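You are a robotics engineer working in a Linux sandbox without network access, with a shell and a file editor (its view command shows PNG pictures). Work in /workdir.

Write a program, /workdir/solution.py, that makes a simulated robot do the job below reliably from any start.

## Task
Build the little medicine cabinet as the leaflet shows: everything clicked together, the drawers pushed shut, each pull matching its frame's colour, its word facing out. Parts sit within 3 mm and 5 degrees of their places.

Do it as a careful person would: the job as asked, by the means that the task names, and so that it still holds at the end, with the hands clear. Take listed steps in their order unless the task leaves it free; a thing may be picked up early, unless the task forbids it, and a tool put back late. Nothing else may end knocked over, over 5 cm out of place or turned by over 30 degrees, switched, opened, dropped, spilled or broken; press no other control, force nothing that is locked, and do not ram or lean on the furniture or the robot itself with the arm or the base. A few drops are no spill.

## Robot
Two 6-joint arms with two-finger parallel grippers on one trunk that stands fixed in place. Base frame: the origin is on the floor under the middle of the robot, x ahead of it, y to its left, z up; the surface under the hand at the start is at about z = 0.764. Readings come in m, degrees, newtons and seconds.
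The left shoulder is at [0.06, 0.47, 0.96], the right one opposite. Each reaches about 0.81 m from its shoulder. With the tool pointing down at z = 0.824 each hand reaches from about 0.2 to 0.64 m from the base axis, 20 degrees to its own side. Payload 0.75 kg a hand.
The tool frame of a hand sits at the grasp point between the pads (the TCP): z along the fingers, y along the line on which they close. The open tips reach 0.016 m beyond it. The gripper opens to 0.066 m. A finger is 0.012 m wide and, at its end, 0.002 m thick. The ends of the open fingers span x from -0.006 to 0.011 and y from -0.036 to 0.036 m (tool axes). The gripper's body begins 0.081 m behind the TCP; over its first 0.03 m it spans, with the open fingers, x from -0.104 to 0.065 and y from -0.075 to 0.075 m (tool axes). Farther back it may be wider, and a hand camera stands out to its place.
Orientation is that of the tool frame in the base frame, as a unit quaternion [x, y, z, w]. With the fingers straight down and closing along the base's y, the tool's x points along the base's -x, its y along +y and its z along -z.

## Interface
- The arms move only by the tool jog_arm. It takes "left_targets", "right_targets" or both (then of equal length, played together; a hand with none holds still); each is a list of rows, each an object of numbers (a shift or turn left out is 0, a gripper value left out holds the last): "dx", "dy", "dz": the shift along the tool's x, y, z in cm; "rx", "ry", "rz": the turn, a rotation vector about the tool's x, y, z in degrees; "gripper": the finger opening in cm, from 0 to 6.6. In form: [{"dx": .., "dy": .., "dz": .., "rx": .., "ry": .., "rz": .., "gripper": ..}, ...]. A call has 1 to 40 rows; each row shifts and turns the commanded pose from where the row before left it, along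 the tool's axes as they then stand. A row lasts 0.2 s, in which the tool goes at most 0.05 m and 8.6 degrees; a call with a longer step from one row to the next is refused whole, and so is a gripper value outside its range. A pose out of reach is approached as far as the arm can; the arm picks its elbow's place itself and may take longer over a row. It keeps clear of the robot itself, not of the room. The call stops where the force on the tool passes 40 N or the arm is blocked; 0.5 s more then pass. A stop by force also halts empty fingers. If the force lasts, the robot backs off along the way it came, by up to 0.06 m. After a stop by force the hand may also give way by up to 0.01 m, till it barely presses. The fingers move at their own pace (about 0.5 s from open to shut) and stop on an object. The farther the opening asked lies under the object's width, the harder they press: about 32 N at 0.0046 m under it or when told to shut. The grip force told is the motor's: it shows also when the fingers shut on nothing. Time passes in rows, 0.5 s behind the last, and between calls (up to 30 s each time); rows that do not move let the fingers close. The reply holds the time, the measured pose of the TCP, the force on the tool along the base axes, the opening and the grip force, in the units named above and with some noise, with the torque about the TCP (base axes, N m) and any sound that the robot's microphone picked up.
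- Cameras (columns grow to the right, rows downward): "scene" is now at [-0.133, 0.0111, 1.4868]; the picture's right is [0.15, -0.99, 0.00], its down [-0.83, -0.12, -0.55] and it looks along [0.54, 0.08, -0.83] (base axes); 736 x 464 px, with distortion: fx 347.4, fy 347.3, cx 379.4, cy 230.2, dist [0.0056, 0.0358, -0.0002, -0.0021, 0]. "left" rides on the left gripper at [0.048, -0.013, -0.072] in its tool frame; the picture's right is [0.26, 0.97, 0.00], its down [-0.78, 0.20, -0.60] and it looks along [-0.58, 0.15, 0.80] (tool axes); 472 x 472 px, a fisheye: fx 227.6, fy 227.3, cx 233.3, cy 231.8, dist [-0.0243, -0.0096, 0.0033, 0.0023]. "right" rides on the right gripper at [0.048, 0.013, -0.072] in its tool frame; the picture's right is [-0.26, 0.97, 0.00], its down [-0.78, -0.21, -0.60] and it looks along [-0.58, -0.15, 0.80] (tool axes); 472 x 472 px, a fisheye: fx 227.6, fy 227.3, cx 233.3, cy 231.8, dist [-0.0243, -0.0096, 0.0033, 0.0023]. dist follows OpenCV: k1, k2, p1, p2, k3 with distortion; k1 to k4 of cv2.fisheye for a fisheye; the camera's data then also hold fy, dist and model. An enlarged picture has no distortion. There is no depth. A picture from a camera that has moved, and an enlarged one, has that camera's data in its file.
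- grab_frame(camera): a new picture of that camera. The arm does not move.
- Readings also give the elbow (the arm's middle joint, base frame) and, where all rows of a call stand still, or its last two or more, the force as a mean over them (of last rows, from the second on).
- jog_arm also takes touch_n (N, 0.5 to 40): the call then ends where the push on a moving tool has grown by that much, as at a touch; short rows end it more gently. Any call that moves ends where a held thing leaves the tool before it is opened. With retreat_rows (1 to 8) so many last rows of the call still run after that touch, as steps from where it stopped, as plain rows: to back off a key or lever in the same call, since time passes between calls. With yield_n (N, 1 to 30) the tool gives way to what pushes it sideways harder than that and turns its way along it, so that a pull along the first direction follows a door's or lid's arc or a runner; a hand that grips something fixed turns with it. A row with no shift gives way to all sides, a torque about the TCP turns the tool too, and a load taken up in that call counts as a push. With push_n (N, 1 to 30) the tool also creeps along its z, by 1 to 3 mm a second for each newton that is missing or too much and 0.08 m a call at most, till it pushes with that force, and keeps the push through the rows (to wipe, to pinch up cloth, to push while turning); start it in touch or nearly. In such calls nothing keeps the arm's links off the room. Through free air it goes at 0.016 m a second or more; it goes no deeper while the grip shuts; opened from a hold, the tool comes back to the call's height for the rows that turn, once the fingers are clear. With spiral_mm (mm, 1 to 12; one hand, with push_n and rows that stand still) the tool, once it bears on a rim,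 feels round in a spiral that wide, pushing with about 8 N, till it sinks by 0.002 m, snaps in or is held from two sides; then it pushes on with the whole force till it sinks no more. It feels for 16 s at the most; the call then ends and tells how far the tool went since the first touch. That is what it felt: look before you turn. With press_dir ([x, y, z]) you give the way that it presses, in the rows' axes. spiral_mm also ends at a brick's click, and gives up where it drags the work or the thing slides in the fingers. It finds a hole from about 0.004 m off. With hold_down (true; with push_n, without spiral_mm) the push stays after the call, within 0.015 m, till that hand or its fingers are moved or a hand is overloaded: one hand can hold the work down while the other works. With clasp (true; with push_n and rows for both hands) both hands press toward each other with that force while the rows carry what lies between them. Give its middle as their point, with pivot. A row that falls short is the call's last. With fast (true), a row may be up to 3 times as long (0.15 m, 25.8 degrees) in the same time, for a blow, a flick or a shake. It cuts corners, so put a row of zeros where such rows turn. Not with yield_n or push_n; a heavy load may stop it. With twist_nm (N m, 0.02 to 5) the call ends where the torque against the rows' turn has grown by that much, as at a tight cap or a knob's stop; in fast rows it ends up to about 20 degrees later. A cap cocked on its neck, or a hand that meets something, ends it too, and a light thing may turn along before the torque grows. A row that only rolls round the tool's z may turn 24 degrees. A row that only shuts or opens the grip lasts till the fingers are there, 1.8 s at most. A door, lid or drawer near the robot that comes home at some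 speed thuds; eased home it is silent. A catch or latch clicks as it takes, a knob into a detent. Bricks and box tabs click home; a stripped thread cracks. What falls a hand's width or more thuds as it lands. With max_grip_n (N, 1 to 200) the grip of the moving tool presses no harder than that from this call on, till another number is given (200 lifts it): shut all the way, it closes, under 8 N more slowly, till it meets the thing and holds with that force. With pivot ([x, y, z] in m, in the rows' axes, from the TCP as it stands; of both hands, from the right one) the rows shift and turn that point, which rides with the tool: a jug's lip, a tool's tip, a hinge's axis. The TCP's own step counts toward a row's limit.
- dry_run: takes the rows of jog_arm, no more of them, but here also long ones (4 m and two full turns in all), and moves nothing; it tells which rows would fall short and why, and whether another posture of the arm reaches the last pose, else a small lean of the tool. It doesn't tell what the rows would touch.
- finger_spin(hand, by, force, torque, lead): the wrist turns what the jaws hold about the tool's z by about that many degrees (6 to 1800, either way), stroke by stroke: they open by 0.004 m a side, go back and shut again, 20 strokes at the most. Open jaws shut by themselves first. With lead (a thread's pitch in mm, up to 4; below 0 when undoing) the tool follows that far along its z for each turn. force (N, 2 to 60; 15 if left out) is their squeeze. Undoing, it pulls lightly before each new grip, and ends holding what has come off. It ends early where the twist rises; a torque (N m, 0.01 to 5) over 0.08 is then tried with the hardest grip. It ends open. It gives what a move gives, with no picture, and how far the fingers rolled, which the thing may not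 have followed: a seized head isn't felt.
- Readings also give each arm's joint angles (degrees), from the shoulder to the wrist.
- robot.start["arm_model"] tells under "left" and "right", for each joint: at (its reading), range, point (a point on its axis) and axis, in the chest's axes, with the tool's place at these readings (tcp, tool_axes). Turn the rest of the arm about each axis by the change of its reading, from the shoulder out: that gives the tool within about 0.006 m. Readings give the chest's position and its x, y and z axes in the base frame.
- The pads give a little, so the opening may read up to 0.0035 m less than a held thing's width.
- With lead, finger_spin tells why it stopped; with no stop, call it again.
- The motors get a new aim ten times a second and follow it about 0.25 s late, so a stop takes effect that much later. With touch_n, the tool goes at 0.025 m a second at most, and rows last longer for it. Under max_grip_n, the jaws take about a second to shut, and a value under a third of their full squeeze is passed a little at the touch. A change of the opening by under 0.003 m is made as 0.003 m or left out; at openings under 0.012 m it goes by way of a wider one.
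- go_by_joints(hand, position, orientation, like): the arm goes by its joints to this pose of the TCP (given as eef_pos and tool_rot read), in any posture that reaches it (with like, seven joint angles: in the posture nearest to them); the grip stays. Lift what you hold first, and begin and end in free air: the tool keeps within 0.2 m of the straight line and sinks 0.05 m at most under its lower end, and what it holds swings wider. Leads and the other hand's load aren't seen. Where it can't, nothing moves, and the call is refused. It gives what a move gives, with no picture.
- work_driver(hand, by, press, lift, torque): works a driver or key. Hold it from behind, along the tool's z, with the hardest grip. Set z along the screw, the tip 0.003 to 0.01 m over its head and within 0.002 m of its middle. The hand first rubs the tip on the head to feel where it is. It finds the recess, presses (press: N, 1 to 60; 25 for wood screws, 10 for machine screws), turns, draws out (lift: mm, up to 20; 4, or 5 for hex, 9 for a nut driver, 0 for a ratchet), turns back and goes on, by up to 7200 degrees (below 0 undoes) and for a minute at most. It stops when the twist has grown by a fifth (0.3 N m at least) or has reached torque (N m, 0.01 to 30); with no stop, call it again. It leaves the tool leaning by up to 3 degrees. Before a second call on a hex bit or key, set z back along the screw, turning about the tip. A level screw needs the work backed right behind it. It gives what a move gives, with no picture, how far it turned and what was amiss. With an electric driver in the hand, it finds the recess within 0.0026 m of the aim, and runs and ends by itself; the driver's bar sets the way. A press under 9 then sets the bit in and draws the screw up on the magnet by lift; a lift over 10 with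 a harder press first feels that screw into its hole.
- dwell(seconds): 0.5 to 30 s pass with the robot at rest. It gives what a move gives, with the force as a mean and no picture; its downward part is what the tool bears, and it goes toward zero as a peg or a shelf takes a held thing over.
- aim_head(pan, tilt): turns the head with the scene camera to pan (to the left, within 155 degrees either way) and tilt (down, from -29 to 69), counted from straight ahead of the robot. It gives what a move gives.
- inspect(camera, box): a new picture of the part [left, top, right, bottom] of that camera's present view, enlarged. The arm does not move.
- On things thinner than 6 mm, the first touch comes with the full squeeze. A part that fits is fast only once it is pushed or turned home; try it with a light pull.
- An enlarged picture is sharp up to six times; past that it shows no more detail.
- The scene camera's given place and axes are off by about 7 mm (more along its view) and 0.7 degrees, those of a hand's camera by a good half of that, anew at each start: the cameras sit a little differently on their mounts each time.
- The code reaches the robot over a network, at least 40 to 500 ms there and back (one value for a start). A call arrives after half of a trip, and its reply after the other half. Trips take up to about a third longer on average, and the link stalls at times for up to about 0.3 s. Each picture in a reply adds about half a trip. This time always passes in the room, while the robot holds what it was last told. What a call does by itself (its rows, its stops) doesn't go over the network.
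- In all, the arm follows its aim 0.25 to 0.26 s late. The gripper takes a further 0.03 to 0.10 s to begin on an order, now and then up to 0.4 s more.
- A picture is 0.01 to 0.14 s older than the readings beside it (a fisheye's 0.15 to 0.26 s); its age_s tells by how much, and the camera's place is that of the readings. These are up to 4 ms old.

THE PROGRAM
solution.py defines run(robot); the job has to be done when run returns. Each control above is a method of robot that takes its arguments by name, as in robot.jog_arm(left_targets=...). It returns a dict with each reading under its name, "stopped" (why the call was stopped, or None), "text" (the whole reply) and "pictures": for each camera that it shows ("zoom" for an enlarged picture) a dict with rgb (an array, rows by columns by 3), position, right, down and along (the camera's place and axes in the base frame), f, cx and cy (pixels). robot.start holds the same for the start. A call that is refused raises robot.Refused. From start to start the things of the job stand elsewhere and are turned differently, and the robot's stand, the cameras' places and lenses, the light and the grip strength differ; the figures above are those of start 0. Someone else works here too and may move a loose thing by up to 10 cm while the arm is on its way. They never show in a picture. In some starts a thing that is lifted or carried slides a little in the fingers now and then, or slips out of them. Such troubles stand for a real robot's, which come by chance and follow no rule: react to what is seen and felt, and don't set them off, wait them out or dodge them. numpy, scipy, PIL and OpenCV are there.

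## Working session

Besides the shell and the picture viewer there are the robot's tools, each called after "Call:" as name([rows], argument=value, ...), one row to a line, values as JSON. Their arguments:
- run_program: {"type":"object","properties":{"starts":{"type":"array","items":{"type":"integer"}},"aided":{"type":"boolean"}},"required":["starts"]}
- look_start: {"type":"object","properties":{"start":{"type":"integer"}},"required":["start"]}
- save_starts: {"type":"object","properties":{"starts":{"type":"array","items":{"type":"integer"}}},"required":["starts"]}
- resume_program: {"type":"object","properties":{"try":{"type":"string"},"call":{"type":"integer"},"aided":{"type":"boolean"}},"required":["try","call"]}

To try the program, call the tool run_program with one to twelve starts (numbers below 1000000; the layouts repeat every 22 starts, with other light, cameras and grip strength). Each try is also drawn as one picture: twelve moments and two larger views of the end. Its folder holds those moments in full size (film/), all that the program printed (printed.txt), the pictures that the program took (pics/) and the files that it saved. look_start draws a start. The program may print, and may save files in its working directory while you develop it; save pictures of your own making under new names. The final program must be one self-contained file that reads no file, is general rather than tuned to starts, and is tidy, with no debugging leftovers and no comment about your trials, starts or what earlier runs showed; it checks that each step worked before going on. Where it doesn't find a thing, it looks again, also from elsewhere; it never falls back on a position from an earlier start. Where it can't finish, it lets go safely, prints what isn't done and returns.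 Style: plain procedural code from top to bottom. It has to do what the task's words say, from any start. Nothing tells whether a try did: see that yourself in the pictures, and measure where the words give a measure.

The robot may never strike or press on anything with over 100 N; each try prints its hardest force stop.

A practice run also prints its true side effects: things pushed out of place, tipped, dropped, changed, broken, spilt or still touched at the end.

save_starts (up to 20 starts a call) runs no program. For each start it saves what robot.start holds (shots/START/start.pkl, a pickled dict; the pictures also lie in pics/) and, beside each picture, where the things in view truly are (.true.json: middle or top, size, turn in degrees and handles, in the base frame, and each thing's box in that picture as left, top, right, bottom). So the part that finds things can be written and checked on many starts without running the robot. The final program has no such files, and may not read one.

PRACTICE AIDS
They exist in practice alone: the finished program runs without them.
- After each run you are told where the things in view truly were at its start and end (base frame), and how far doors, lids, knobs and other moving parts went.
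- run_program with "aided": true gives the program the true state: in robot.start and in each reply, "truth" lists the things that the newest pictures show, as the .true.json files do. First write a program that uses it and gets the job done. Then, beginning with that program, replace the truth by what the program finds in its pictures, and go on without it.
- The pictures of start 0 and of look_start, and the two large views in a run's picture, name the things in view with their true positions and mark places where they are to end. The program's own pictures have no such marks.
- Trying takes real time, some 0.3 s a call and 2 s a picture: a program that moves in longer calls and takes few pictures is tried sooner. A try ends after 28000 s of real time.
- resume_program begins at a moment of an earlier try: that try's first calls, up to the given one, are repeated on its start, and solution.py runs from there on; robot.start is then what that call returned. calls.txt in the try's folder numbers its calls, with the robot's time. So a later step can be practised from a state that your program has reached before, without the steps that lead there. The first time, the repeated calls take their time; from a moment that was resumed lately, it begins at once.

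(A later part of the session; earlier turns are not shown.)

```bash
cd /workdir; ls; wc -l src/*.py; ls runs | tail -20
```

```text
__pycache__
blob.py
dev.py
dev_old.py
e1.py
e10.py
e11.py
e12.py
e2.py
e3.py
e4.py
e5.py
e6.py
e7.py
e8.py
e9.py
mk.sh
out
pics
runs
shots
solution.py
src
src_old
start0
tools
xlib.py
   70 src/a_geom.py
  140 src/b_shapes.py
  248 src/c_see.py
   53 src/d_arm.py
  203 src/e_move.py
  109 src/f_look.py
  277 src/g_find.py
  229 src/h_plan.py
  180 src/i_hand.py
  202 src/j_fit.py
  182 src/k_job.py
 1893 total
029_start13
029_start14
029_start2
029_start4
029_start5
029_start6
029_start7
029_start8
030_start23
030_start25
030_start26
030_start27
030_start28
030_start30
030_start31
030_start32
030_start34
030_start35
030_start36
030_start37
```

```bash
cd /workdir; cat src/d_arm.py src/e_move.py src/h_plan.py
```

```text
# ---------------------------------------------------------------- the arms' geometry

UPPER_ARM, UPPER_ARM_BEND, FOREARM, HAND_LENGTH = 305.85, 11.23, 300.0, 199.7
LOW = np.array([-150, -90, 18, -165, 8, -168])
HIGH = np.array([150, 68, 168, 165, 122, 168])
SHOULDER = {"left": np.array([60.0, 470, 960]), "right": np.array([60.0, -470, 960])}


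def about(axis, degrees):
    c, s = np.cos(np.radians(degrees)), np.sin(np.radians(degrees))
    i, j = (2, 0) if axis == "y" else (0, 1)
    matrix = np.zeros(np.shape(degrees) + (3, 3)) + np.eye(3)
    matrix[..., i, i], matrix[..., i, j], matrix[..., j, i], matrix[..., j, j] = c, -s, s, c
    return matrix


def arm_points(hand, q):
    """Elbow, wrist and the tool's pose at these joint angles."""
    base = about("z", q[0])
    elbow = SHOULDER[hand] + base @ about("y", q[1] + UPPER_ARM_BEND)[:, 2] * UPPER_ARM
    forearm = base @ about("y", q[1] + q[2])
    wrist = elbow + forearm[:, 2] * FOREARM
    axes = forearm @ about("z", q[3]) @ about("y", q[4]) @ about("z", q[5])
    return elbow, wrist, pose(wrist + axes[:, 2] * HAND_LENGTH, axes)


def tool_at(hand, q):
    return arm_points(hand, q)[2]


def joints_for(hand, tools):
    """Joint angles for one or many tool poses. Towards a pose that is too far, the arm is stretched out."""
    x, y, z = np.moveaxis(tools[..., :3, 3] - tools[..., :3, 2] * HAND_LENGTH - SHOULDER[hand], -1, 0)
    bend = np.arccos(np.clip((x * x + y * y + z * z - UPPER_ARM ** 2 - FOREARM ** 2) / (2 * UPPER_ARM * FOREARM), -1, 1))
    lift = np.arctan2(np.hypot(x, y), z) - np.arctan2(FOREARM * np.sin(bend), UPPER_ARM + FOREARM * np.cos(bend))
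    waist, lift, bend = np.degrees([np.arctan2(y, x), lift, bend])
    m = np.swapaxes(about("z", waist) @ about("y", lift + bend), -1, -2) @ tools[..., :3, :3]
    wrist = np.degrees([np.arctan2(m[..., 1, 2], m[..., 0, 2]), np.arccos(np.clip(m[..., 2, 2], -1, 1)),
                        np.arctan2(m[..., 2, 1], -m[..., 2, 0])])
    return np.stack([waist, lift - UPPER_ARM_BEND, bend + UPPER_ARM_BEND, *wrist], -1)


def within_limits(q, margin=0):
    return np.minimum(q - LOW, HIGH - q).min(-1) >= margin


def jacobian(hand, q):
    """Shift (mm) and turn (degrees) of the tool along the base axes for each degree of each joint."""
    here = tool_at(hand, q)
    nudged = [tool_at(hand, q + 0.01 * step) for step in np.eye(6)]
    return 100 * np.array([np.r_[(m - here)[:3, 3], turn_vector(m @ inv(here))] for m in nudged]).T



# ---------------------------------------------------------------- moving

class Stuck(Exception):
    """A step of the job cannot be done."""


state = SimpleNamespace()
STIFFNESS = np.radians([43, 265, 227, 10.4, 37, 10.4])
# How far each joint rests from its aim after it has moved down and after it has moved up.
LAG = np.array([[0.12, 0.32, 0.75, 0.15, 0.2, 0.12], [-0.18, -0.72, 0.05, -0.2, -0.28, -0.18]])
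LAG_PER_METRE = np.array([[0, 2.6, 0, 0, 0, 0], [0, 1.9, 0, 0, 0, 0]])


def take_readings(reply):
    state.reply = reply
    state.snapped = state.snapped or "snap" in reply["text"] or "click" in reply["text"]
    for hand in SHOULDER:
        if hand + "_eef_pos" in reply:
            axes = Rotation.from_quat(reply[hand + "_tool_rot"]).as_matrix()
            state.read[hand] = pose(np.array(reply[hand + "_eef_pos"]) * 1000, axes)
            state.joints[hand] = joints_for(hand, state.read[hand])
            state.gap[hand] = reply[hand + "_finger_gap"] * 1000
            state.force[hand] = np.array(reply[hand + "_wrist_force"])
            if state.held[hand] is not None:
                state.held[hand].place = tool(hand) @ inv(state.held[hand].grip)
    return reply


def begin(robot):
    state.robot, state.read, state.joints, state.gap, state.force = robot, {}, {}, {}, {}
    state.held, state.snapped = {hand: None for hand in SHOULDER}, False
    take_readings(robot.start)
    state.aim = {hand: q - lag_at(hand, q).mean(0) for hand, q in state.joints.items()}
    state.lens = {name: dict(picture) for name, picture in robot.start["pictures"].items()}
    state.told_mount = {hand: inv(state.read[hand]) @ camera_pose(state.lens[hand]) for hand in SHOULDER}
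    state.mount = dict(state.told_mount)
    state.errors = {hand: np.zeros(9) for hand in SHOULDER}
    state.sightings = {hand: [] for hand in SHOULDER}
    state.parts, state.board, state.drawers = make_parts(), None, {}
    state.ready = False
    state.body = [(cabinet().shape, UPRIGHT)]


def lag_at(hand, q):
    reach = norm((tool_at(hand, q)[:3, 3] - SHOULDER[hand])[:2]) / 1000
    return LAG + LAG_PER_METRE * reach


def other_hand(hand):
    return "right" if hand == "left" else "left"


def true_tool(hand, q, errors=None):
    """Where the tool truly is when the joints read q."""
    errors = state.errors[hand] if errors is None else errors
    return pose(errors[6:]) @ tool_at(hand, q + errors[:6])


def tool(hand):
    return true_tool(hand, state.joints[hand])


def joints_to(hand, targets):
    """The readings at which the tool truly has these poses."""
    errors = state.errors[hand]
    return joints_for(hand, pose(-errors[6:]) @ targets) - errors[:6]


def joint_path(hand, start, goal, step=35, angle=7):
    length = norm((tool_at(hand, goal) - tool_at(hand, start))[:3, 3])
    count = int(np.ceil(max(length / step, np.abs(goal - start).max() / angle, 1)))
    return [start + s * (goal - start) for s in np.arange(1, count + 1) / count]


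def straight_path(hand, start, goal, step=35, angle=7):
    """Joint angles along a straight line of the tool, where the arm can follow one."""
    swung = joint_path(hand, start, goal, step, angle)
    places = np.linspace(tool_at(hand, start)[:3, 3], tool_at(hand, goal)[:3, 3], len(swung) + 1)[1:]
    path = joints_for(hand, np.array([pose(place, tool_at(hand, q)[:3, :3]) for place, q in zip(places, swung)]))
    return list(path) if within_limits(path, -3).all() and np.abs(path - swung).max() < 40 else swung


def send(hand, aims, opening=None):
    """Moves the motors' aim through a list of joint angles."""
    rows, passed = [], [state.aim[hand]]
    for q in aims:
        size = gap_between(tool_at(hand, passed[-1]), tool_at(hand, q))
        for part in np.linspace(passed[-1], q, int(max(norm(size[:3]) / 42, norm(size[3:]) / 7.5)) + 2)[1:]:
            step = gap_between(tool_at(hand, passed[-1]), tool_at(hand, part)) * (0.1, 0.1, 0.1, 1, 1, 1)
            rows.append(dict(zip(("dx", "dy", "dz", "rx", "ry", "rz"), map(float, step))))
            passed.append(part)
    if opening is not None:
        rows[0]["gripper"] = opening / 10
    for first in range(0, len(rows), 40):
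        reply = take_readings(state.robot.jog_arm(**{hand + "_targets": rows[first:first + 40]}))
        state.aim[hand] = passed[min(first + 40, len(rows))]
        note("move", hand, rows[first:first + 40], passed[first:first + 41])
        if reply["stopped"]:
            state.aim[hand] = state.joints[hand]
            raise Stuck(f"the {hand} arm was stopped: {reply['stopped']}")


def set_grip(hand, opening):
    send(hand, [state.aim[hand]], opening)


def follow(hand, path, opening=None, free=True):
    """Moves the joints through a list of angles, aiming each ahead by as much as its friction holds it back.

    In free air the aim is eased at the end, so that the arm does not creep on, and where the
    joints come to rest tells how far the motors' aim has drifted from the one reckoned here.
    """
    last, run, aims = state.joints[hand], np.zeros(6), []
    *path, before, goal = [last] + list(path)
    for q in (path + [before])[1:] + [before + share * (goal - before) for share in (0.55, 0.85, 1, 1)]:
        step, lag = np.where(np.abs(q - last) > 0.08, q - last, 0), lag_at(hand, q)
        last, run = last + step, step + run * (step * run >= 0)
        aims.append(q - np.select([run < 0, run > 0], lag, lag.mean(0)))
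    send(hand, np.clip(aims + [goal - lag.mean(0)] * free, LOW - 2, HIGH + 2), opening)
    if free:
        state.aim[hand] = state.aim[hand] + np.clip(0.35 * (state.joints[hand] - goal), -1, 1)


def move_through(hand, targets, step=12, free=True):
    """Moves the tool along straight lines, as far as the arm reaches. Returns what it misses the last pose by."""
    path = [state.joints[hand]]
    for target in targets:
        path += straight_path(hand, path[-1], np.clip(joints_to(hand, target), LOW, HIGH), step)
    follow(hand, path[1:], free=free)
    note("at", (tool(hand) - targets[-1])[:3, 3], gap_between(targets[-1], tool(hand))[3:])
    return (tool(hand) - targets[-1])[:3, 3]


def glide(hand, way, step=12, free=True):
    move_through(hand, [pose(way) @ tool(hand)], step, free)


def slopes_at(hand, point):
    """The jacobian of a point that rides with the tool."""
    here = tool(hand)
    return carried(pose((here - here @ point)[:3, 3])) @ jacobian(hand, state.joints[hand] + state.errors[hand][:6])


def turn_joint(hand, joint, angle, lag, rows=1, ease=True):
    """Turns one joint while friction holds the others still."""
    middle, one = lag_at(hand, state.joints[hand]).mean(0), np.eye(6)[joint]
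    rest, ahead = state.joints[hand] - middle, middle[joint] - lag
    aims = [rest + one * (ahead + angle * min(row / rows, 1)) for row in range(1, rows + 3)]
    send(hand, aims + [rest + one * angle] * ease)
    if ease:
        state.aim[hand] = state.aim[hand] + 0.5 * (state.joints[hand] - middle - rest) * (1 - one)


def above(hand, target, height):
    """Joint angles from which the shoulder alone lowers the tool by that height into a pose."""
    q = joints_to(hand, target)
    return q + np.eye(6)[1] * height / jacobian(hand, q)[2, 1]


def line_up(hand, target, point, fine):
    """Nudges one joint at a time till the shoulder alone would lower a point of the tool to where it is at the target."""
    weight, lag = np.array([1, 1, 0, 0.5, 0.5, 0.5]), lag_at(hand, state.joints[hand])
    for count in range(14):
        here, goal, slopes = tool(hand) @ point, target @ point, slopes_at(hand, point)
        level = np.eye(6) - np.outer(slopes[:, 1], np.eye(6)[2]) / slopes[2, 1]
        miss = weight * (level @ np.r_[(goal - here)[:3, 3], turn_vector(goal @ inv(here))])
        note("line up", miss / np.maximum(weight, 0.1), (here - goal)[2, 3])
        slopes = weight[:, None] * (level @ slopes)
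        size = (slopes ** 2).sum(0) + 1e-6
        angles = miss @ slopes / size
        gains = (angles ** 2 - 0.05 ** 2) * size - 1e3 * np.eye(6)[1]
        if norm(miss[:3]) < fine and gains.max() < 0.1 + 0.03 * count:
            return
        joint = gains.argmax()
        side, wanted = int(angles[joint] > 0), state.joints[hand][joint] + angles[joint]
        turn_joint(hand, joint, angles[joint], lag[side, joint])
        lag[side, joint] += 0.6 * (state.joints[hand][joint] - wanted)


def lower(hand, depth):
    """Lowers the tool by the shoulder alone, which keeps it from skidding when it meets something."""
    q = state.joints[hand]
    turn_joint(hand, 1, -depth / jacobian(hand, q)[2, 1], lag_at(hand, q)[1, 1], int(depth / 2) + 1, False)


def press(hand, direction):
    """Pushes harder and harder along a direction till a snap is heard."""
    start, lag = tool(hand), lag_at(hand, state.joints[hand])
    for force in np.arange(3, 40, 2):
        if state.snapped or -state.force[hand] @ direction > 34:
            break
        q = joints_to(hand, pose((tool(hand) - start)[:3, 3] @ direction * direction) @ start)
        strain = np.degrees(jacobian(hand, q)[:3].T @ direction) * force / 1000 / STIFFNESS
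        play = (lag[0] - lag[1]) / 2
        aim = q - lag.mean(0) + strain + np.clip(2 * strain, -play, play)
        try:
            send(hand, joint_path(hand, state.aim[hand], aim, 4) + [aim] * 2)
        except Stuck:
            break
        note("press", force, (tool(hand) - start)[:3, 3], state.force[hand])
    send(hand, joint_path(hand, state.aim[hand], state.joints[hand] - lag.mean(0), 8))

# ---------------------------------------------------------------- keeping clear

FAR = 30.0
PARKED = np.array([0, -25, 112, 0, 93, 0.0])
ELBOW_ROOM = make_shape("none", [(block((-205, 60), (-70, 70), (-60, 0)), 0)], 10)


def distance(shape, points):
    """How near points come to a shape (never more than they truly do, and at most FAR)."""
    if "planes" not in shape:
        shape["planes"] = np.concatenate(shape["solids"])
        shape["starts"] = np.cumsum([0] + [len(planes) for planes in shape["solids"][:-1]])
        shape["bounds"] = around(shape, UPRIGHT, FAR)[[0, -1]]
    points = points[((points > shape["bounds"][0]) & (points < shape["bounds"][1])).all(1)]
    if len(points) == 0:
        return FAR
    heights = points @ shape["planes"][:, :3].T + shape["planes"][:, 3]
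    return min(FAR, np.maximum.reduceat(heights, shape["starts"], axis=1).min())


def room_for(shape, place, things):
    """How near a shape comes to any of the things."""
    room = FAR
    for other, other_place in things:
        relative = inv(other_place) @ place
        room = min(room, distance(other, apply(relative, shape["edges"][:, :3])),
                   distance(shape, apply(inv(relative), other["edges"][:, :3])))
    return room


def room_over_board(points):
    """Tall things may stand beside and behind the board: how near points come to that space."""
    funnel = inside_board(points) + 22 + 0.35 * (points[:, 2] - BOARD)
    return np.maximum(funnel, state.board[:, 0].mean() - points[:, 0]).min()


def room_over_stand(points):
    """How near points come to the plate on which the arms stand."""
    return np.maximum(points[..., 0] - 192, points[..., 2] - 837).min(-1)


def room_for_arm(hand, q, opening, things):
    place, shape = true_tool(hand, q), hand_shape(opening)
    elbow, wrist, _ = arm_points(hand, q)
    forearm = np.linspace(wrist, elbow, 12)
    room = min(room_for(shape, place, things), room_over_board(apply(place, np.concatenate(shape["corners"]))),
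               room_over_stand(apply(place, shape["edges"][:, :3])),
               apply(place, np.concatenate(shape["corners"][2:]))[:, 2].min() - BOARD)
    for other, other_place in things:
        low, high = around(other, UPRIGHT, 0)[[0, -1]]
        points = apply(inv(other_place), forearm)
        room = min(room, norm(points - np.clip(points, low, high), axis=1).min() - 42)
    return room


def room_on_way(hand, q):
    """Free room round the arm and what it carries."""
    load, place, opening = state.held[hand], true_tool(hand, q), round(state.gap[hand])
    things = known_things(load) + [(hand_shape(66), tool(other_hand(hand)))]
    room = min(room_for_arm(hand, q, opening, things), place[2, 3] + 16 * place[2, 2] - BOARD)
    if load is not None:
        place = place @ inv(load.grip)
        corners = around(load.shape, place, 0)
        room = min(room, room_for(load.shape, place, things), room_over_board(corners), room_over_stand(corners),
                   corners[:, 2].min() - BOARD)
    return room


def raised(hand, q, height, inward):
    place = true_tool(hand, q)
    way = height * Z + inward * unit((SHOULDER[hand] - place[:3, 3]) * (1, 1, 0))
    return np.clip(joints_to(hand, pose(way) @ place), LOW + 4, HIGH - 4)


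def travel(hand, goal, opening=None):
    """Moves through free air to these joint angles, by the shortest way that keeps well clear."""
    start = state.joints[hand]
    heights = [tool_at(hand, q)[2, 3] for q in (start, goal)]
    ways = [[goal]]
    for level in (870, 910, 960, 1010, 1060, 1110):
        ways += [[raised(hand, q, max(level - height, 0), inward) for q, height in zip((start, goal), heights)] + [goal]
                 for inward in (0, 60, 130) if level > min(heights)]
    ends = [(true_tool(hand, q)[:3, 3], room_on_way(hand, q)) for q in (start, goal)]
    best = None
    for way in ways:
        path = [start]
        for q in way:
            path += straight_path(hand, path[-1], q, 25, 6) + [q]
        cost = len(path)
        for q in path[1:-1]:
            if best is not None and cost > best[0]:
                break
            wanted = min(22, *(room + 0.25 * norm(true_tool(hand, q)[:3, 3] - end) for end, room in ends))
            cost += 0.3 * max(wanted - room_on_way(hand, q), 0) ** 2
        if best is None or cost < best[0]:
            best = cost, path
        if best[0] == len(best[1]):
            break
    note("travel", hand, len(best[1]), best[0] - len(best[1]), best[0] > len(best[1]) + 30 and [int(room_on_way(hand, q)) for q in best[1]])
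    if best[0] - len(best[1]) > 400:
        raise Stuck(f"the {hand} arm finds no clear way")
    follow(hand, best[1][1:], opening)


# ---------------------------------------------------------------- choosing grasps

def grasp_at(point, approach, closing, depth):
    """The tool's pose with a point between its pads, `depth` behind the fingertips."""
    return pose(point, np.c_[np.cross(closing, approach), closing, approach]) @ shift(-3.5, 0, depth - 16)


def grasps_of(kind, shape):
    """The ways to hold a part: the tool's pose on it, the width held, the opening to come with, and a cost."""
    slight, wide = range(-30, 31, 15), range(-50, 51, 10)
    if kind == "frame":
        holds = [((0, y, -8), Y, -Z, slight, 14, 4, 24, 0) for y in (-54, 54)] + [((56, 0, -8), X, -Z, slight, 14, 4, 24, 0.3)]
    elif kind == "top":
        holds = [((k, 53.85 * side, 11), Y, -Z, slight, 4.5, 4.3, 22, abs(k) / 50) for side in (-1, 1) for k in (-28, 0, 28)]
        holds += [((55.85 * side, k, 11), X, -Z, slight, 4.5, 4.3, 22, abs(k) / 50) for side in (-1, 1) for k in (-28, 0, 28)]
    elif kind == "drawer":
        holds = [((x, y, 29), Y, -Z, wide, 10, 2.8, 20, 0) for x in (14, 22, 32, 45) for y in (-49.6, 49.6)]
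        holds += [((x, 0, z), X, -Z, slight, 10, 3, 20, 0.3) for x, z in ((108.8, 25), (-1.6, 33))]
    elif kind == "handle":
        holds = [((0, 0, 35.6), X, -Z, wide, 8, 15, 34, 0)]
    else:
        holds = [((0, 0, 10.6), Y, -Z, np.add.outer(range(0, 360, 90), (0, 20, 35, 42, 48, 55, 70)).ravel(), 3, 42, 56, 0),
                 ((0, 0, 10.6), X, -Z, range(0, 360, 30), 4, 16, 28, 0.5),
                 ((0, 0, 10.6), Z, X, range(0, 360, 30), 4, 21, 33, 0.5)]
    grasps = [SimpleNamespace(pose=grasp_at(point, turn(angle * axis) @ approach, side * axis, depth),
                              width=width, opening=opening, cost=cost)
              for point, axis, approach, angles, depth, width, opening, cost in holds for angle in angles for side in (-1, 1)]
    return [grasp for grasp in grasps if room_for(hand_shape(grasp.opening), grasp.pose, [(shape, UPRIGHT)]) > 1.2]


def strain(hand, tools, margin=5):
    """How awkward it is for an arm to have its tool in these poses."""
    q = joints_to(hand, tools)
    tight = np.maximum((15, 15, 25, 25, 22, 25) - np.minimum(q - LOW, HIGH - q), 0) / 20
    cost = (tight ** 2).sum(-1) + (q[..., 3] / 130) ** 2 + (q[..., 5] / 260) ** 2 + 1.5 * (1 + tools[..., 2, 2])
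    body = np.concatenate(hand_shape(56)["corners"][4:]) @ np.swapaxes(tools[..., :3, :3], -1, -2) + tools[..., None, :3, 3]
    clear = np.minimum(body[..., 2].min(-1) - BOARD, room_over_stand(body)) > margin
    return np.where(within_limits(q, margin) & clear, cost, np.inf)


def approach_cost(hand, target, opening, back, things, margin=5):
    """What speaks against having the tool in a pose and moving it away by each of the ways `back`."""
    q = joints_to(hand, np.array([pose(way) @ target for way in [0 * Z] + back]))
    if not within_limits(q, margin - 3).all():
        return np.inf
    room = min(room_for_arm(hand, angles, opening, things) for angles in q)
    return np.inf if room < 0.6 * margin else 0.1 * max(12 - room, 0)


def free_spots(part, things):
    """Poses in which the part can rest on the board, well clear of the other things."""
    low, high = state.board.min(0), state.board.max(0)
    free = np.ones((1200, 1200), np.uint8)
    for shape, place in things:
        corners = apply(place, np.concatenate(shape["corners"]))[:, 1::-1] + (400, 0)
        cv2.fillConvexPoly(free, cv2.convexHull(np.int32(corners)), 0)
    free = cv2.distanceTransform(free, cv2.DIST_L2, 5)
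    step = 20 if part.kind in ("frame", "top", "drawer") else 35
    points = np.array(block(np.arange(low[0], high[0], step), np.arange(low[1], high[1], step), [BOARD]))
    spots = []
    for rest in SET_DOWN[part.kind]:
        for yaw in range(0, 360, 30):
            place = spin(yaw * Z) @ pose(apply(rest, middle_of(part.shape)) * (-1, -1, 0)) @ rest
            outline = points[:, None] + apply(place, part.shape["edges"][::5, :3])
            room = np.minimum(inside_board(outline) + 26, sample(free, outline[..., 1::-1] + (400, 0))).min(1)
            spots += [pose(point) @ place for point in points[(room > 12) & (inside_board(points) > 32)]]
    return spots


def route_for(part, goals, moves, margin):
    """The cheapest way to bring a part to one of the goals in so many moves, setting it down between them.

    Returns its cost and, for each move, the hand, the grasp and the place or goal that the part goes to.
    """
    things = known_things(part)
    grasps = part.grasps + [SimpleNamespace(**{**vars(part.grasp), "pose": part.grip}) for _ in range(is_held(part))]
    holds = [(hand, grasp) for hand in SHOULDER for grasp in grasps]
    places = np.array([part.place] + [goal.place for goal in goals] + (free_spots(part, things) if moves > 1 else []))
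    margins = np.r_[3, np.full(len(places) - 1, margin)]
    cost = np.array([strain(hand, places @ grasp.pose, margins) + grasp.cost for hand, grasp in holds]).T
    is_goal = (np.arange(len(places)) - 1) // len(goals) == 0
    cost[is_goal] += [[goal.cost] for goal in goals]
    checked = set()
    if is_held(part):
        cost[0] = [0 if state.held[hand] is part and grasp is grasps[-1] else np.inf for hand, grasp in holds]
        checked.add((0, cost[0].argmin()))
    for _ in range(2500):
        value, choices = np.where(is_goal, 0.0, np.inf), []
        for _ in range(moves):
            onward = cost + value[:, None]
            total = cost + onward.min(0)
            choices.append((total.argmin(1), onward.argmin(0)))
            whole_cost, value = total[0].min(), np.r_[np.inf, np.where(is_goal, np.inf, total.min(1))[1:]]
        if whole_cost == np.inf:
            break
        stops, here = [], 0
        for hold_from, place_for in choices[::-1]:
            hold = hold_from[here]
            stops += [(here, hold), (place_for[hold], hold)]
            here = place_for[hold]
        if checked.issuperset(stops):
            note("plan", part.name, moves, margin, whole_cost, len(checked), [(holds[h][0], np.int32((places[p] @ holds[h][1].pose)[:3, 3]).tolist(), np.int32(joints_to(holds[h][0], places[p] @ holds[h][1].pose)).tolist()) for p, h in stops])
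            return whole_cost + 5 * moves, [(*holds[hold], goals[index - 1] if is_goal[index] else places[index])
                                            for index, hold in stops[1::2]]
        for index, hold in set(stops) - checked:
            checked.add((index, hold))
            hand, grasp = holds[hold]
            target = places[index] @ grasp.pose
            way_out = goals[index - 1].way_out if is_goal[index] else 35 * Z
            back = [-30 * target[:3, 2], way_out / 2, way_out]
            cost[index, hold] += approach_cost(hand, target, grasp.opening, back, things, margins[index])
    return np.inf, None


def plan(part, goals, promised=1):
    """The shortest route for a part and its cost. Later moves get wider margins, as a part never lands just as planned.

    promised: the moves that were left of the last route.
    """
    for moves, margin in [(moves, 3.5 if moves <= promised else 7) for moves in (1, 2, 3)] + [(2, 3.5), (3, 3.5), (4, 3.5)]:
        cost, route = route_for(part, goals, moves, margin)
        if route:
            break
    return cost, route
```

```bash
cd /workdir; cat src/i_hand.py src/k_job.py
```

```text
# ---------------------------------------------------------------- getting ready

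def park(hand):
    if np.abs(state.joints[hand] - PARKED).max() > 4:
        travel(hand, PARKED)


def survey():
    """Finds all parts with the head's camera, the arms out of its way."""
    parts = list(state.parts.values())
    search([part for part in parts if part.kind in ("frame", "drawer", "top")])
    level_head()
    search([part for part in parts if part.kind in ("handle", "pull")])
    for part in parts:
        note("found", part.name, None if part.place is None else part.place[:3, 3], None if part.place is None else turn_vector(part.place))


def get_to_know(hand):
    """Looks at the board from several sides to learn where the hand and its camera truly are."""
    places = sorted((place[:3, 3] for _, place in known_things()), key=lambda point: norm(point - SHOULDER[hand]))
    mounted = False
    for index, roll, lean in ((1, 0, -10), (3, 50, 10), (5, -40, 0), (2, 20, 25), (4, -20, -20), (0, 0, 10)):
        way = (places[index % len(places)] - SHOULDER[hand]) * (1, 1, 0)
        point = SHOULDER[hand] * (1, 1, 0) + unit(way) * np.clip(norm(way) - 30, 330, 500) + (BOARD + 170) * Z
        view = pose(point, turn(np.degrees(np.arctan2(way[1], way[0])) * Z) @ turn((180 - lean) * Y)) @ spin(roll * Z)
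        travel(hand, joints_to(hand, view), 66)
        mounted = mounted or find_mount(hand)
        take_bearings(hand)
        if mounted and len(state.sightings[hand]) >= 3:
            return
    raise Stuck(f"the {hand} hand's camera does not find the parts")


def prepare():
    for hand in SHOULDER:
        follow(hand, joint_path(hand, state.joints[hand], PARKED))
    take_readings(state.robot.aim_head(pan=14, tilt=50))
    state.lens["scene"] = photograph("scene")
    state.head, state.head_doubt = camera_pose(state.lens["scene"]), (8, 1)
    survey()
    for hand in SHOULDER:
        get_to_know(hand)
        park(hand)
    state.ready = True


# ---------------------------------------------------------------- taking and setting down

def hover(hand, target, way, opening=None):
    """Brings the hand near a pose and makes sure of where it is."""
    park(other_hand(hand))
    travel(hand, np.clip(joints_to(hand, pose(way) @ target), LOW, HIGH))
    if opening is not None:
        set_grip(hand, opening)
    take_bearings(hand)


def check_grip(hand):
    part = state.held[hand]
    if not max(part.grasp.width - 3.5, 0.8) < state.gap[hand] < part.grasp.width + 3:
        raise Stuck(f"the {part.name} is not in the fingers")


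def look_at_load(hand, picture=None):
    """Measures how the held part sits in the fingers. Returns whether it is seen there."""
    part = state.held[hand]
    picture = picture or photograph(hand, around(part.shape, inv(eye(hand)) @ part.place, 10))
    check_grip(hand)
    free = np.abs(part.grip[:3, :3])
    best = 0.5, None
    for slide, tilt, leeway in ((2, 1, 0.8), (3, 3, 2.3), (7, 14, 2.3)):
        spread = np.r_[free @ (slide, 1.5, slide), free @ (1, tilt, 1)]
        screens = hand_and_load(hand)[:1] + known_things(part)
        place, share, _ = look(hand, part.shape, part.place, spread, screens, picture, leeway * spread)
        if share > best[0] + 0.05:
            best = share, place
        if best[0] > (0.88 if tilt == 1 else 0.75):
            break
    if best[1] is not None:
        part.place, part.grip = best[1], inv(best[1]) @ tool(hand)
    return best[1] is not None


def pick(hand, part, grasp):
    back = -(part.place @ grasp.pose)[:3, 2]
    hover(hand, part.place @ grasp.pose, 45 * unit(back + Z), grasp.opening)
    spread, trust = ((4, 3), resting_trust(part.place, (20, 20), (2, 1))) if lies_flat(part) else ((9, 5), (20, 20))
    place, share, _ = look(hand, part.shape, part.place, spread, known_things(part) + hand_and_load(hand), None, trust, 12)
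    if share < 0.65:
        raise Stuck(f"the {part.name} is not where it was")
    part.place = place
    target = place @ grasp.pose
    move_through(hand, [pose(18 * back) @ target])
    for _ in range(3):
        if norm(move_through(hand, [target], 5)) < 1.5:
            break
    set_grip(hand, 0)
    note("gap", state.gap[hand])
    part.grip, part.grasp = inv(place) @ tool(hand), grasp
    part.grip[:3, 3] -= part.grip[:3, 1] * (part.grip[:3, 1] @ (part.grip - grasp.pose)[:3, 3])
    state.held[hand] = part
    check_grip(hand)
    glide(hand, 45 * Z, free=False)
    if not look_at_load(hand):
        raise Stuck(f"the {part.name} is not seen in the fingers")
    note("grip", gap_between(grasp.pose, part.grip))


def let_go(hand):
    """Opens the fingers and takes them away."""
    part, state.held[hand] = state.held[hand], None
    set_grip(hand, part.grasp.opening)
    glide(hand, -38 * tool(hand)[:3, 2] + 8 * Z, 6)


def set_down(hand, place):
    part = state.held[hand]
    hover(hand, place @ part.grip, 40 * Z)
    look_at_load(hand)
    follow(hand, straight_path(hand, state.joints[hand], above(hand, place @ part.grip, 5), 8))
    lower(hand, (part.place - place)[2, 3] + 2)
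    let_go(hand)
    trust = resting_trust(place, (20, 20), (2, 1))
    part.place, share, _ = look(hand, part.shape, place, (4, 4), known_things(part) + hand_and_load(hand), None, trust, 12)
    if share < 0.65:
        part.place = place
        raise Stuck(f"the {part.name} is not where it was set down")


def fetch(part, goals, may_clear=True):
    """Takes a part in a grip with which it can be brought to one of the goals. Returns the hand and that goal."""
    later = []
    for _ in range(6):
        route = plan(part, goals, max(len(later), 1))[1]
        if not route and may_clear and not is_held(part) and clear_way(part, goals):
            continue
        if not route:
            break
        (hand, grasp, place), *later = route
        if not is_held(part):
            pick(hand, part, grasp)
        if not later:
            return hand, place
        set_down(hand, place)
        note("save", "set down")
    raise Stuck(f"no way is found to take the {part.name} to its place")


def clear_way(part, goals):
    """Moves aside a loose part that leaves no route for this one. Returns whether there was such a part."""
    others = [other for other in state.parts.values() if other.place is not None and other is not part and other is not cabinet()]
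    for other in sorted(others, key=lambda other: norm((other.place - part.place)[:3, 3]))[:5]:
        place, other.place = other.place, None
        route = route_for(part, goals, 2 + (part.kind == "pull"), 5)[1]
        other.place = place
        if route:
            needed = [(part.shape, stop) for _, _, stop in route[:-1]] + [(ELBOW_ROOM, cabinet().place)]
            spots = free_spots(other, known_things(other) + needed)
            with suppress(Stuck):
                put_at(other, [spot for spot in spots if norm((spot - part.place)[:3, 3]) > norm((place - part.place)[:3, 3]) + 60])
                return True
            clear_hands()
    return False


def put_at(part, places):
    """Sets a part down at whichever of these places is nearest and easiest.

    A part that sits askew in the fingers may have to be let go a little above the board.
    """
    goals = [SimpleNamespace(place=shift(z=height) @ place, way_out=35 * Z,
                             cost=norm(gap_between(part.place, place)) / 150 + height)
             for place in places for height in (0, 6, 14)[:1 + 2 * is_held(part)]]
    if not goals:
        raise Stuck(f"there is no room for the {part.name}")
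    hand, goal = fetch(part, goals, False)
    set_down(hand, goal.place)
    park(hand)


# ---------------------------------------------------------------- the leaflet's steps

STACK = {"green frame": 50, "yellow frame": 100, "top": 100, "handle": 102.5}
PULL_SEAT = shift(-14, 0, 3.5)


def loose(name):
    if state.parts[name].place is None:
        raise Stuck(f"the {name} is not found")
    return state.parts[name]


def press_from_above(part):
    """Presses on the middle of a frame's floor, or of the top, till it snaps in."""
    hand, target = fingertip_pose(apply(part.place, (0, 0, -46.5 if part.kind == "frame" else 2.5)), -Z, 60)
    if hand is None:
        raise Stuck(f"no hand reaches the {part.name} to press on it")
    hover(hand, target, 75 * Z, 0)
    cabinet_stays()
    move_through(hand, [shift(z=8) @ target])
    lower(hand, (tool(hand) - target)[2, 3] + 3)
    press(hand, -Z)
    glide(hand, 75 * Z)


def stack_on(name):
    """Clicks a frame, the top or the handle onto the cabinet."""
    part = loose(name)
    seats = [shift(z=STACK[name]) @ spin(yaw * Z) for yaw in (0, 180) if yaw == 0 or part.kind != "frame"]
    hand, goal = fetch(part, [SimpleNamespace(seat=seat, place=cabinet().place @ seat, way_out=35 * Z, cost=0) for seat in seats])
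    drop_in(hand, goal.seat, (cabinet().shape, UPRIGHT, []))
    let_go(hand)
    part.place = shift(z=2) @ cabinet().place @ goal.seat
    if not state.snapped:
        press_from_above(part)
    note("truth", part.kind, "blue drawer frame")
    if not state.snapped:
        raise Stuck(f"the {name} did not click in")
    del state.parts[name]
    state.body.append((part.shape, goal.seat))
    cabinet().shape = join(state.body)
    cabinet().grasps = [SimpleNamespace(**{**vars(grasp), "pose": goal.seat @ grasp.pose}) for grasp in part.grasps]


def drawer_goals(level):
    """Where the hand may let a drawer go. One that is left far out tips, unless the board is close below it."""
    place = cabinet().place
    return [SimpleNamespace(place=place @ slot(level, short), way_out=(short - 126) * place[:3, 0], cost=short / 30, short=short)
            for short in (34, 44, 54, 66, 80) if short < 60 or level == 0]


def put_in_drawer(level):
    """Puts a drawer into a frame, rather one from the crowded right. One that has its pull goes into that pull's frame."""
    drawers = [part for part in state.parts.values() if part.kind == "drawer" and part.place is not None]
    drawers = [part for part in drawers if part.level == level] or [part for part in drawers if part.level is None]
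    if not drawers:
        raise Stuck("no drawer is found")
    part = min(drawers, key=lambda part: min(plan(part, drawer_goals(level))[0], 99) + part.place[1, 3] / 30)
    hand, goal = fetch(part, drawer_goals(level))
    part.out = slide_in(hand, level, goal.short)
    state.drawers[level] = state.parts.pop(part.name)
    cabinet().shape = join(state.body + drawers_in_cabinet())
    let_go(hand)


def push_shut(level):
    """Pushes a drawer in by its front or its pull, as far as the hand can."""
    drawer, inward = state.drawers[level], cabinet().place[:3, 0]
    out, spot = drawer.out, (-3.3, 0, 26) if drawer.level is None else (-22, 0, 17)
    for left in (0, 0.3 * out, 0.6 * out):
        drawer.out = left
        cabinet().shape = join(state.body + drawers_in_cabinet())
        hand, target = fingertip_pose(apply(cabinet().place @ slot(level, left), spot), inward, out - left + 12)
        if hand is not None:
            break
    drawer.out = out
    cabinet().shape = join(state.body + drawers_in_cabinet())
    if hand is None:
        raise Stuck(f"no hand reaches the {drawer.name} to push it shut")
    start = pose((left - out - 12) * inward) @ target
    hover(hand, start, 30 * Z - 5 * inward, 0)
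    cabinet_stays()
    move_through(hand, [start], 6)
    move_through(hand, [pose(-4 * inward) @ target], 4, free=False)
    move_through(hand, [pose(2 * inward) @ target], 0.7, free=False)
    note("pushed", (tool(hand) - target)[:3, 3], state.force[hand])
    drawer.out, drawer.pushes = left, drawer.pushes + 1
    glide(hand, -6 * inward, 0.5, free=False)
    glide(hand, -15 * inward + 20 * Z)


def fit_pull(level):
    """Clicks the pull of a frame's colour onto the ledge of its drawer."""
    part, drawer = loose(COLOURS[level] + " pull"), state.drawers[level]
    seat = slot(level, drawer.out)
    hand, _ = fetch(part, [SimpleNamespace(place=cabinet().place @ seat @ PULL_SEAT, way_out=35 * Z, cost=0)])
    drop_in(hand, seat @ PULL_SEAT, (drawer.shape, seat, state.body + drawers_in_cabinet(level)))
    del state.parts[part.name]
    drawer.shape, drawer.level = join([(drawer.shape, UPRIGHT), (part.shape, PULL_SEAT)]), level
    cabinet().shape = join(state.body + drawers_in_cabinet())
    let_go(hand)


def steps_left():
    """What is still to do, in the leaflet's order: the words for each step, its function and what that takes.

    Work on one drawer shakes the others, so all are pushed right home at the end, the upper ones first.
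    """
    steps = [(f"click the {name} on", stack_on, name) for name in STACK if name in state.parts]
    pushes = [(f"push the drawer in the {colour} frame shut", push_shut, level) for level, colour in enumerate(COLOURS)]
    for level, colour in enumerate(COLOURS):
        bare = colour + " pull" in state.parts
        if level not in state.drawers:
            steps.append((f"put a drawer into the {colour} frame", put_in_drawer, level))
        if level not in state.drawers or state.drawers[level].out > (3 if bare else 8):
            steps.append(pushes[level])
        if bare:
            steps.append((f"click the {colour} pull on", fit_pull, level))
    return steps + [pushes[level] for level, drawer in sorted(state.drawers.items(), reverse=True)
                    if drawer.out > min(1.2 + 0.3 * drawer.pushes, 2.6) and pushes[level] not in steps]


# ---------------------------------------------------------------- keeping the work in order

def within_reach(place):
    """Whether the hands can do all steps on a cabinet that stands here."""
    return 432 < place[0, 3] < 525 and 20 < place[1, 3] < 310 and abs(heading(place)) < 12


def make_room(step):
    """Sets down what a hand still holds, brings the cabinet within reach, or clears the board before it.

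    Returns whether something had to be moved.
    """
    whole = cabinet()
    others = [part for part in state.parts.values() if part is not whole and part.place is not None]
    for part in others:
        if is_held(part):
            put_at(part, free_spots(part, known_things(part) + [(ELBOW_ROOM, whole.place)]))
            return True
    if is_held(whole) or (step is not push_shut and not within_reach(whole.place)):
        put_at(whole, [spot for spot in free_spots(whole, known_things(whole))
                       if all(within_reach(shift(k, k) @ spot) for k in (-12, 12))])
        return True
    for part in others:
        if step is not stack_on and room_for(part.shape, part.place, [(ELBOW_ROOM, whole.place)]) < 0:
            put_at(part, free_spots(part, known_things(part) + [(ELBOW_ROOM, whole.place)]))
            return True
    return False


def clear_hands():
    """Takes both hands out of the way, with what they still hold."""
    for hand in sorted(SHOULDER, key=lambda hand: state.held[hand] is not None):
        part = state.held[hand]
        if part is not None:
            try:
                check_grip(hand)
            except Stuck:
                let_go(hand)
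        park(hand)


def do_job():
    for _ in range(60):
        try:
            if not state.ready:
                prepare()
            clear_hands()
            refresh()
            note("save", "refreshed")
            if not steps_left():
                return
            _, step, what = steps_left()[0]
            note("step", _)
            if not make_room(step):
                step(what)
        except (Stuck, state.robot.Refused) as trouble:
            print(trouble)
            note("trouble", trouble)
```

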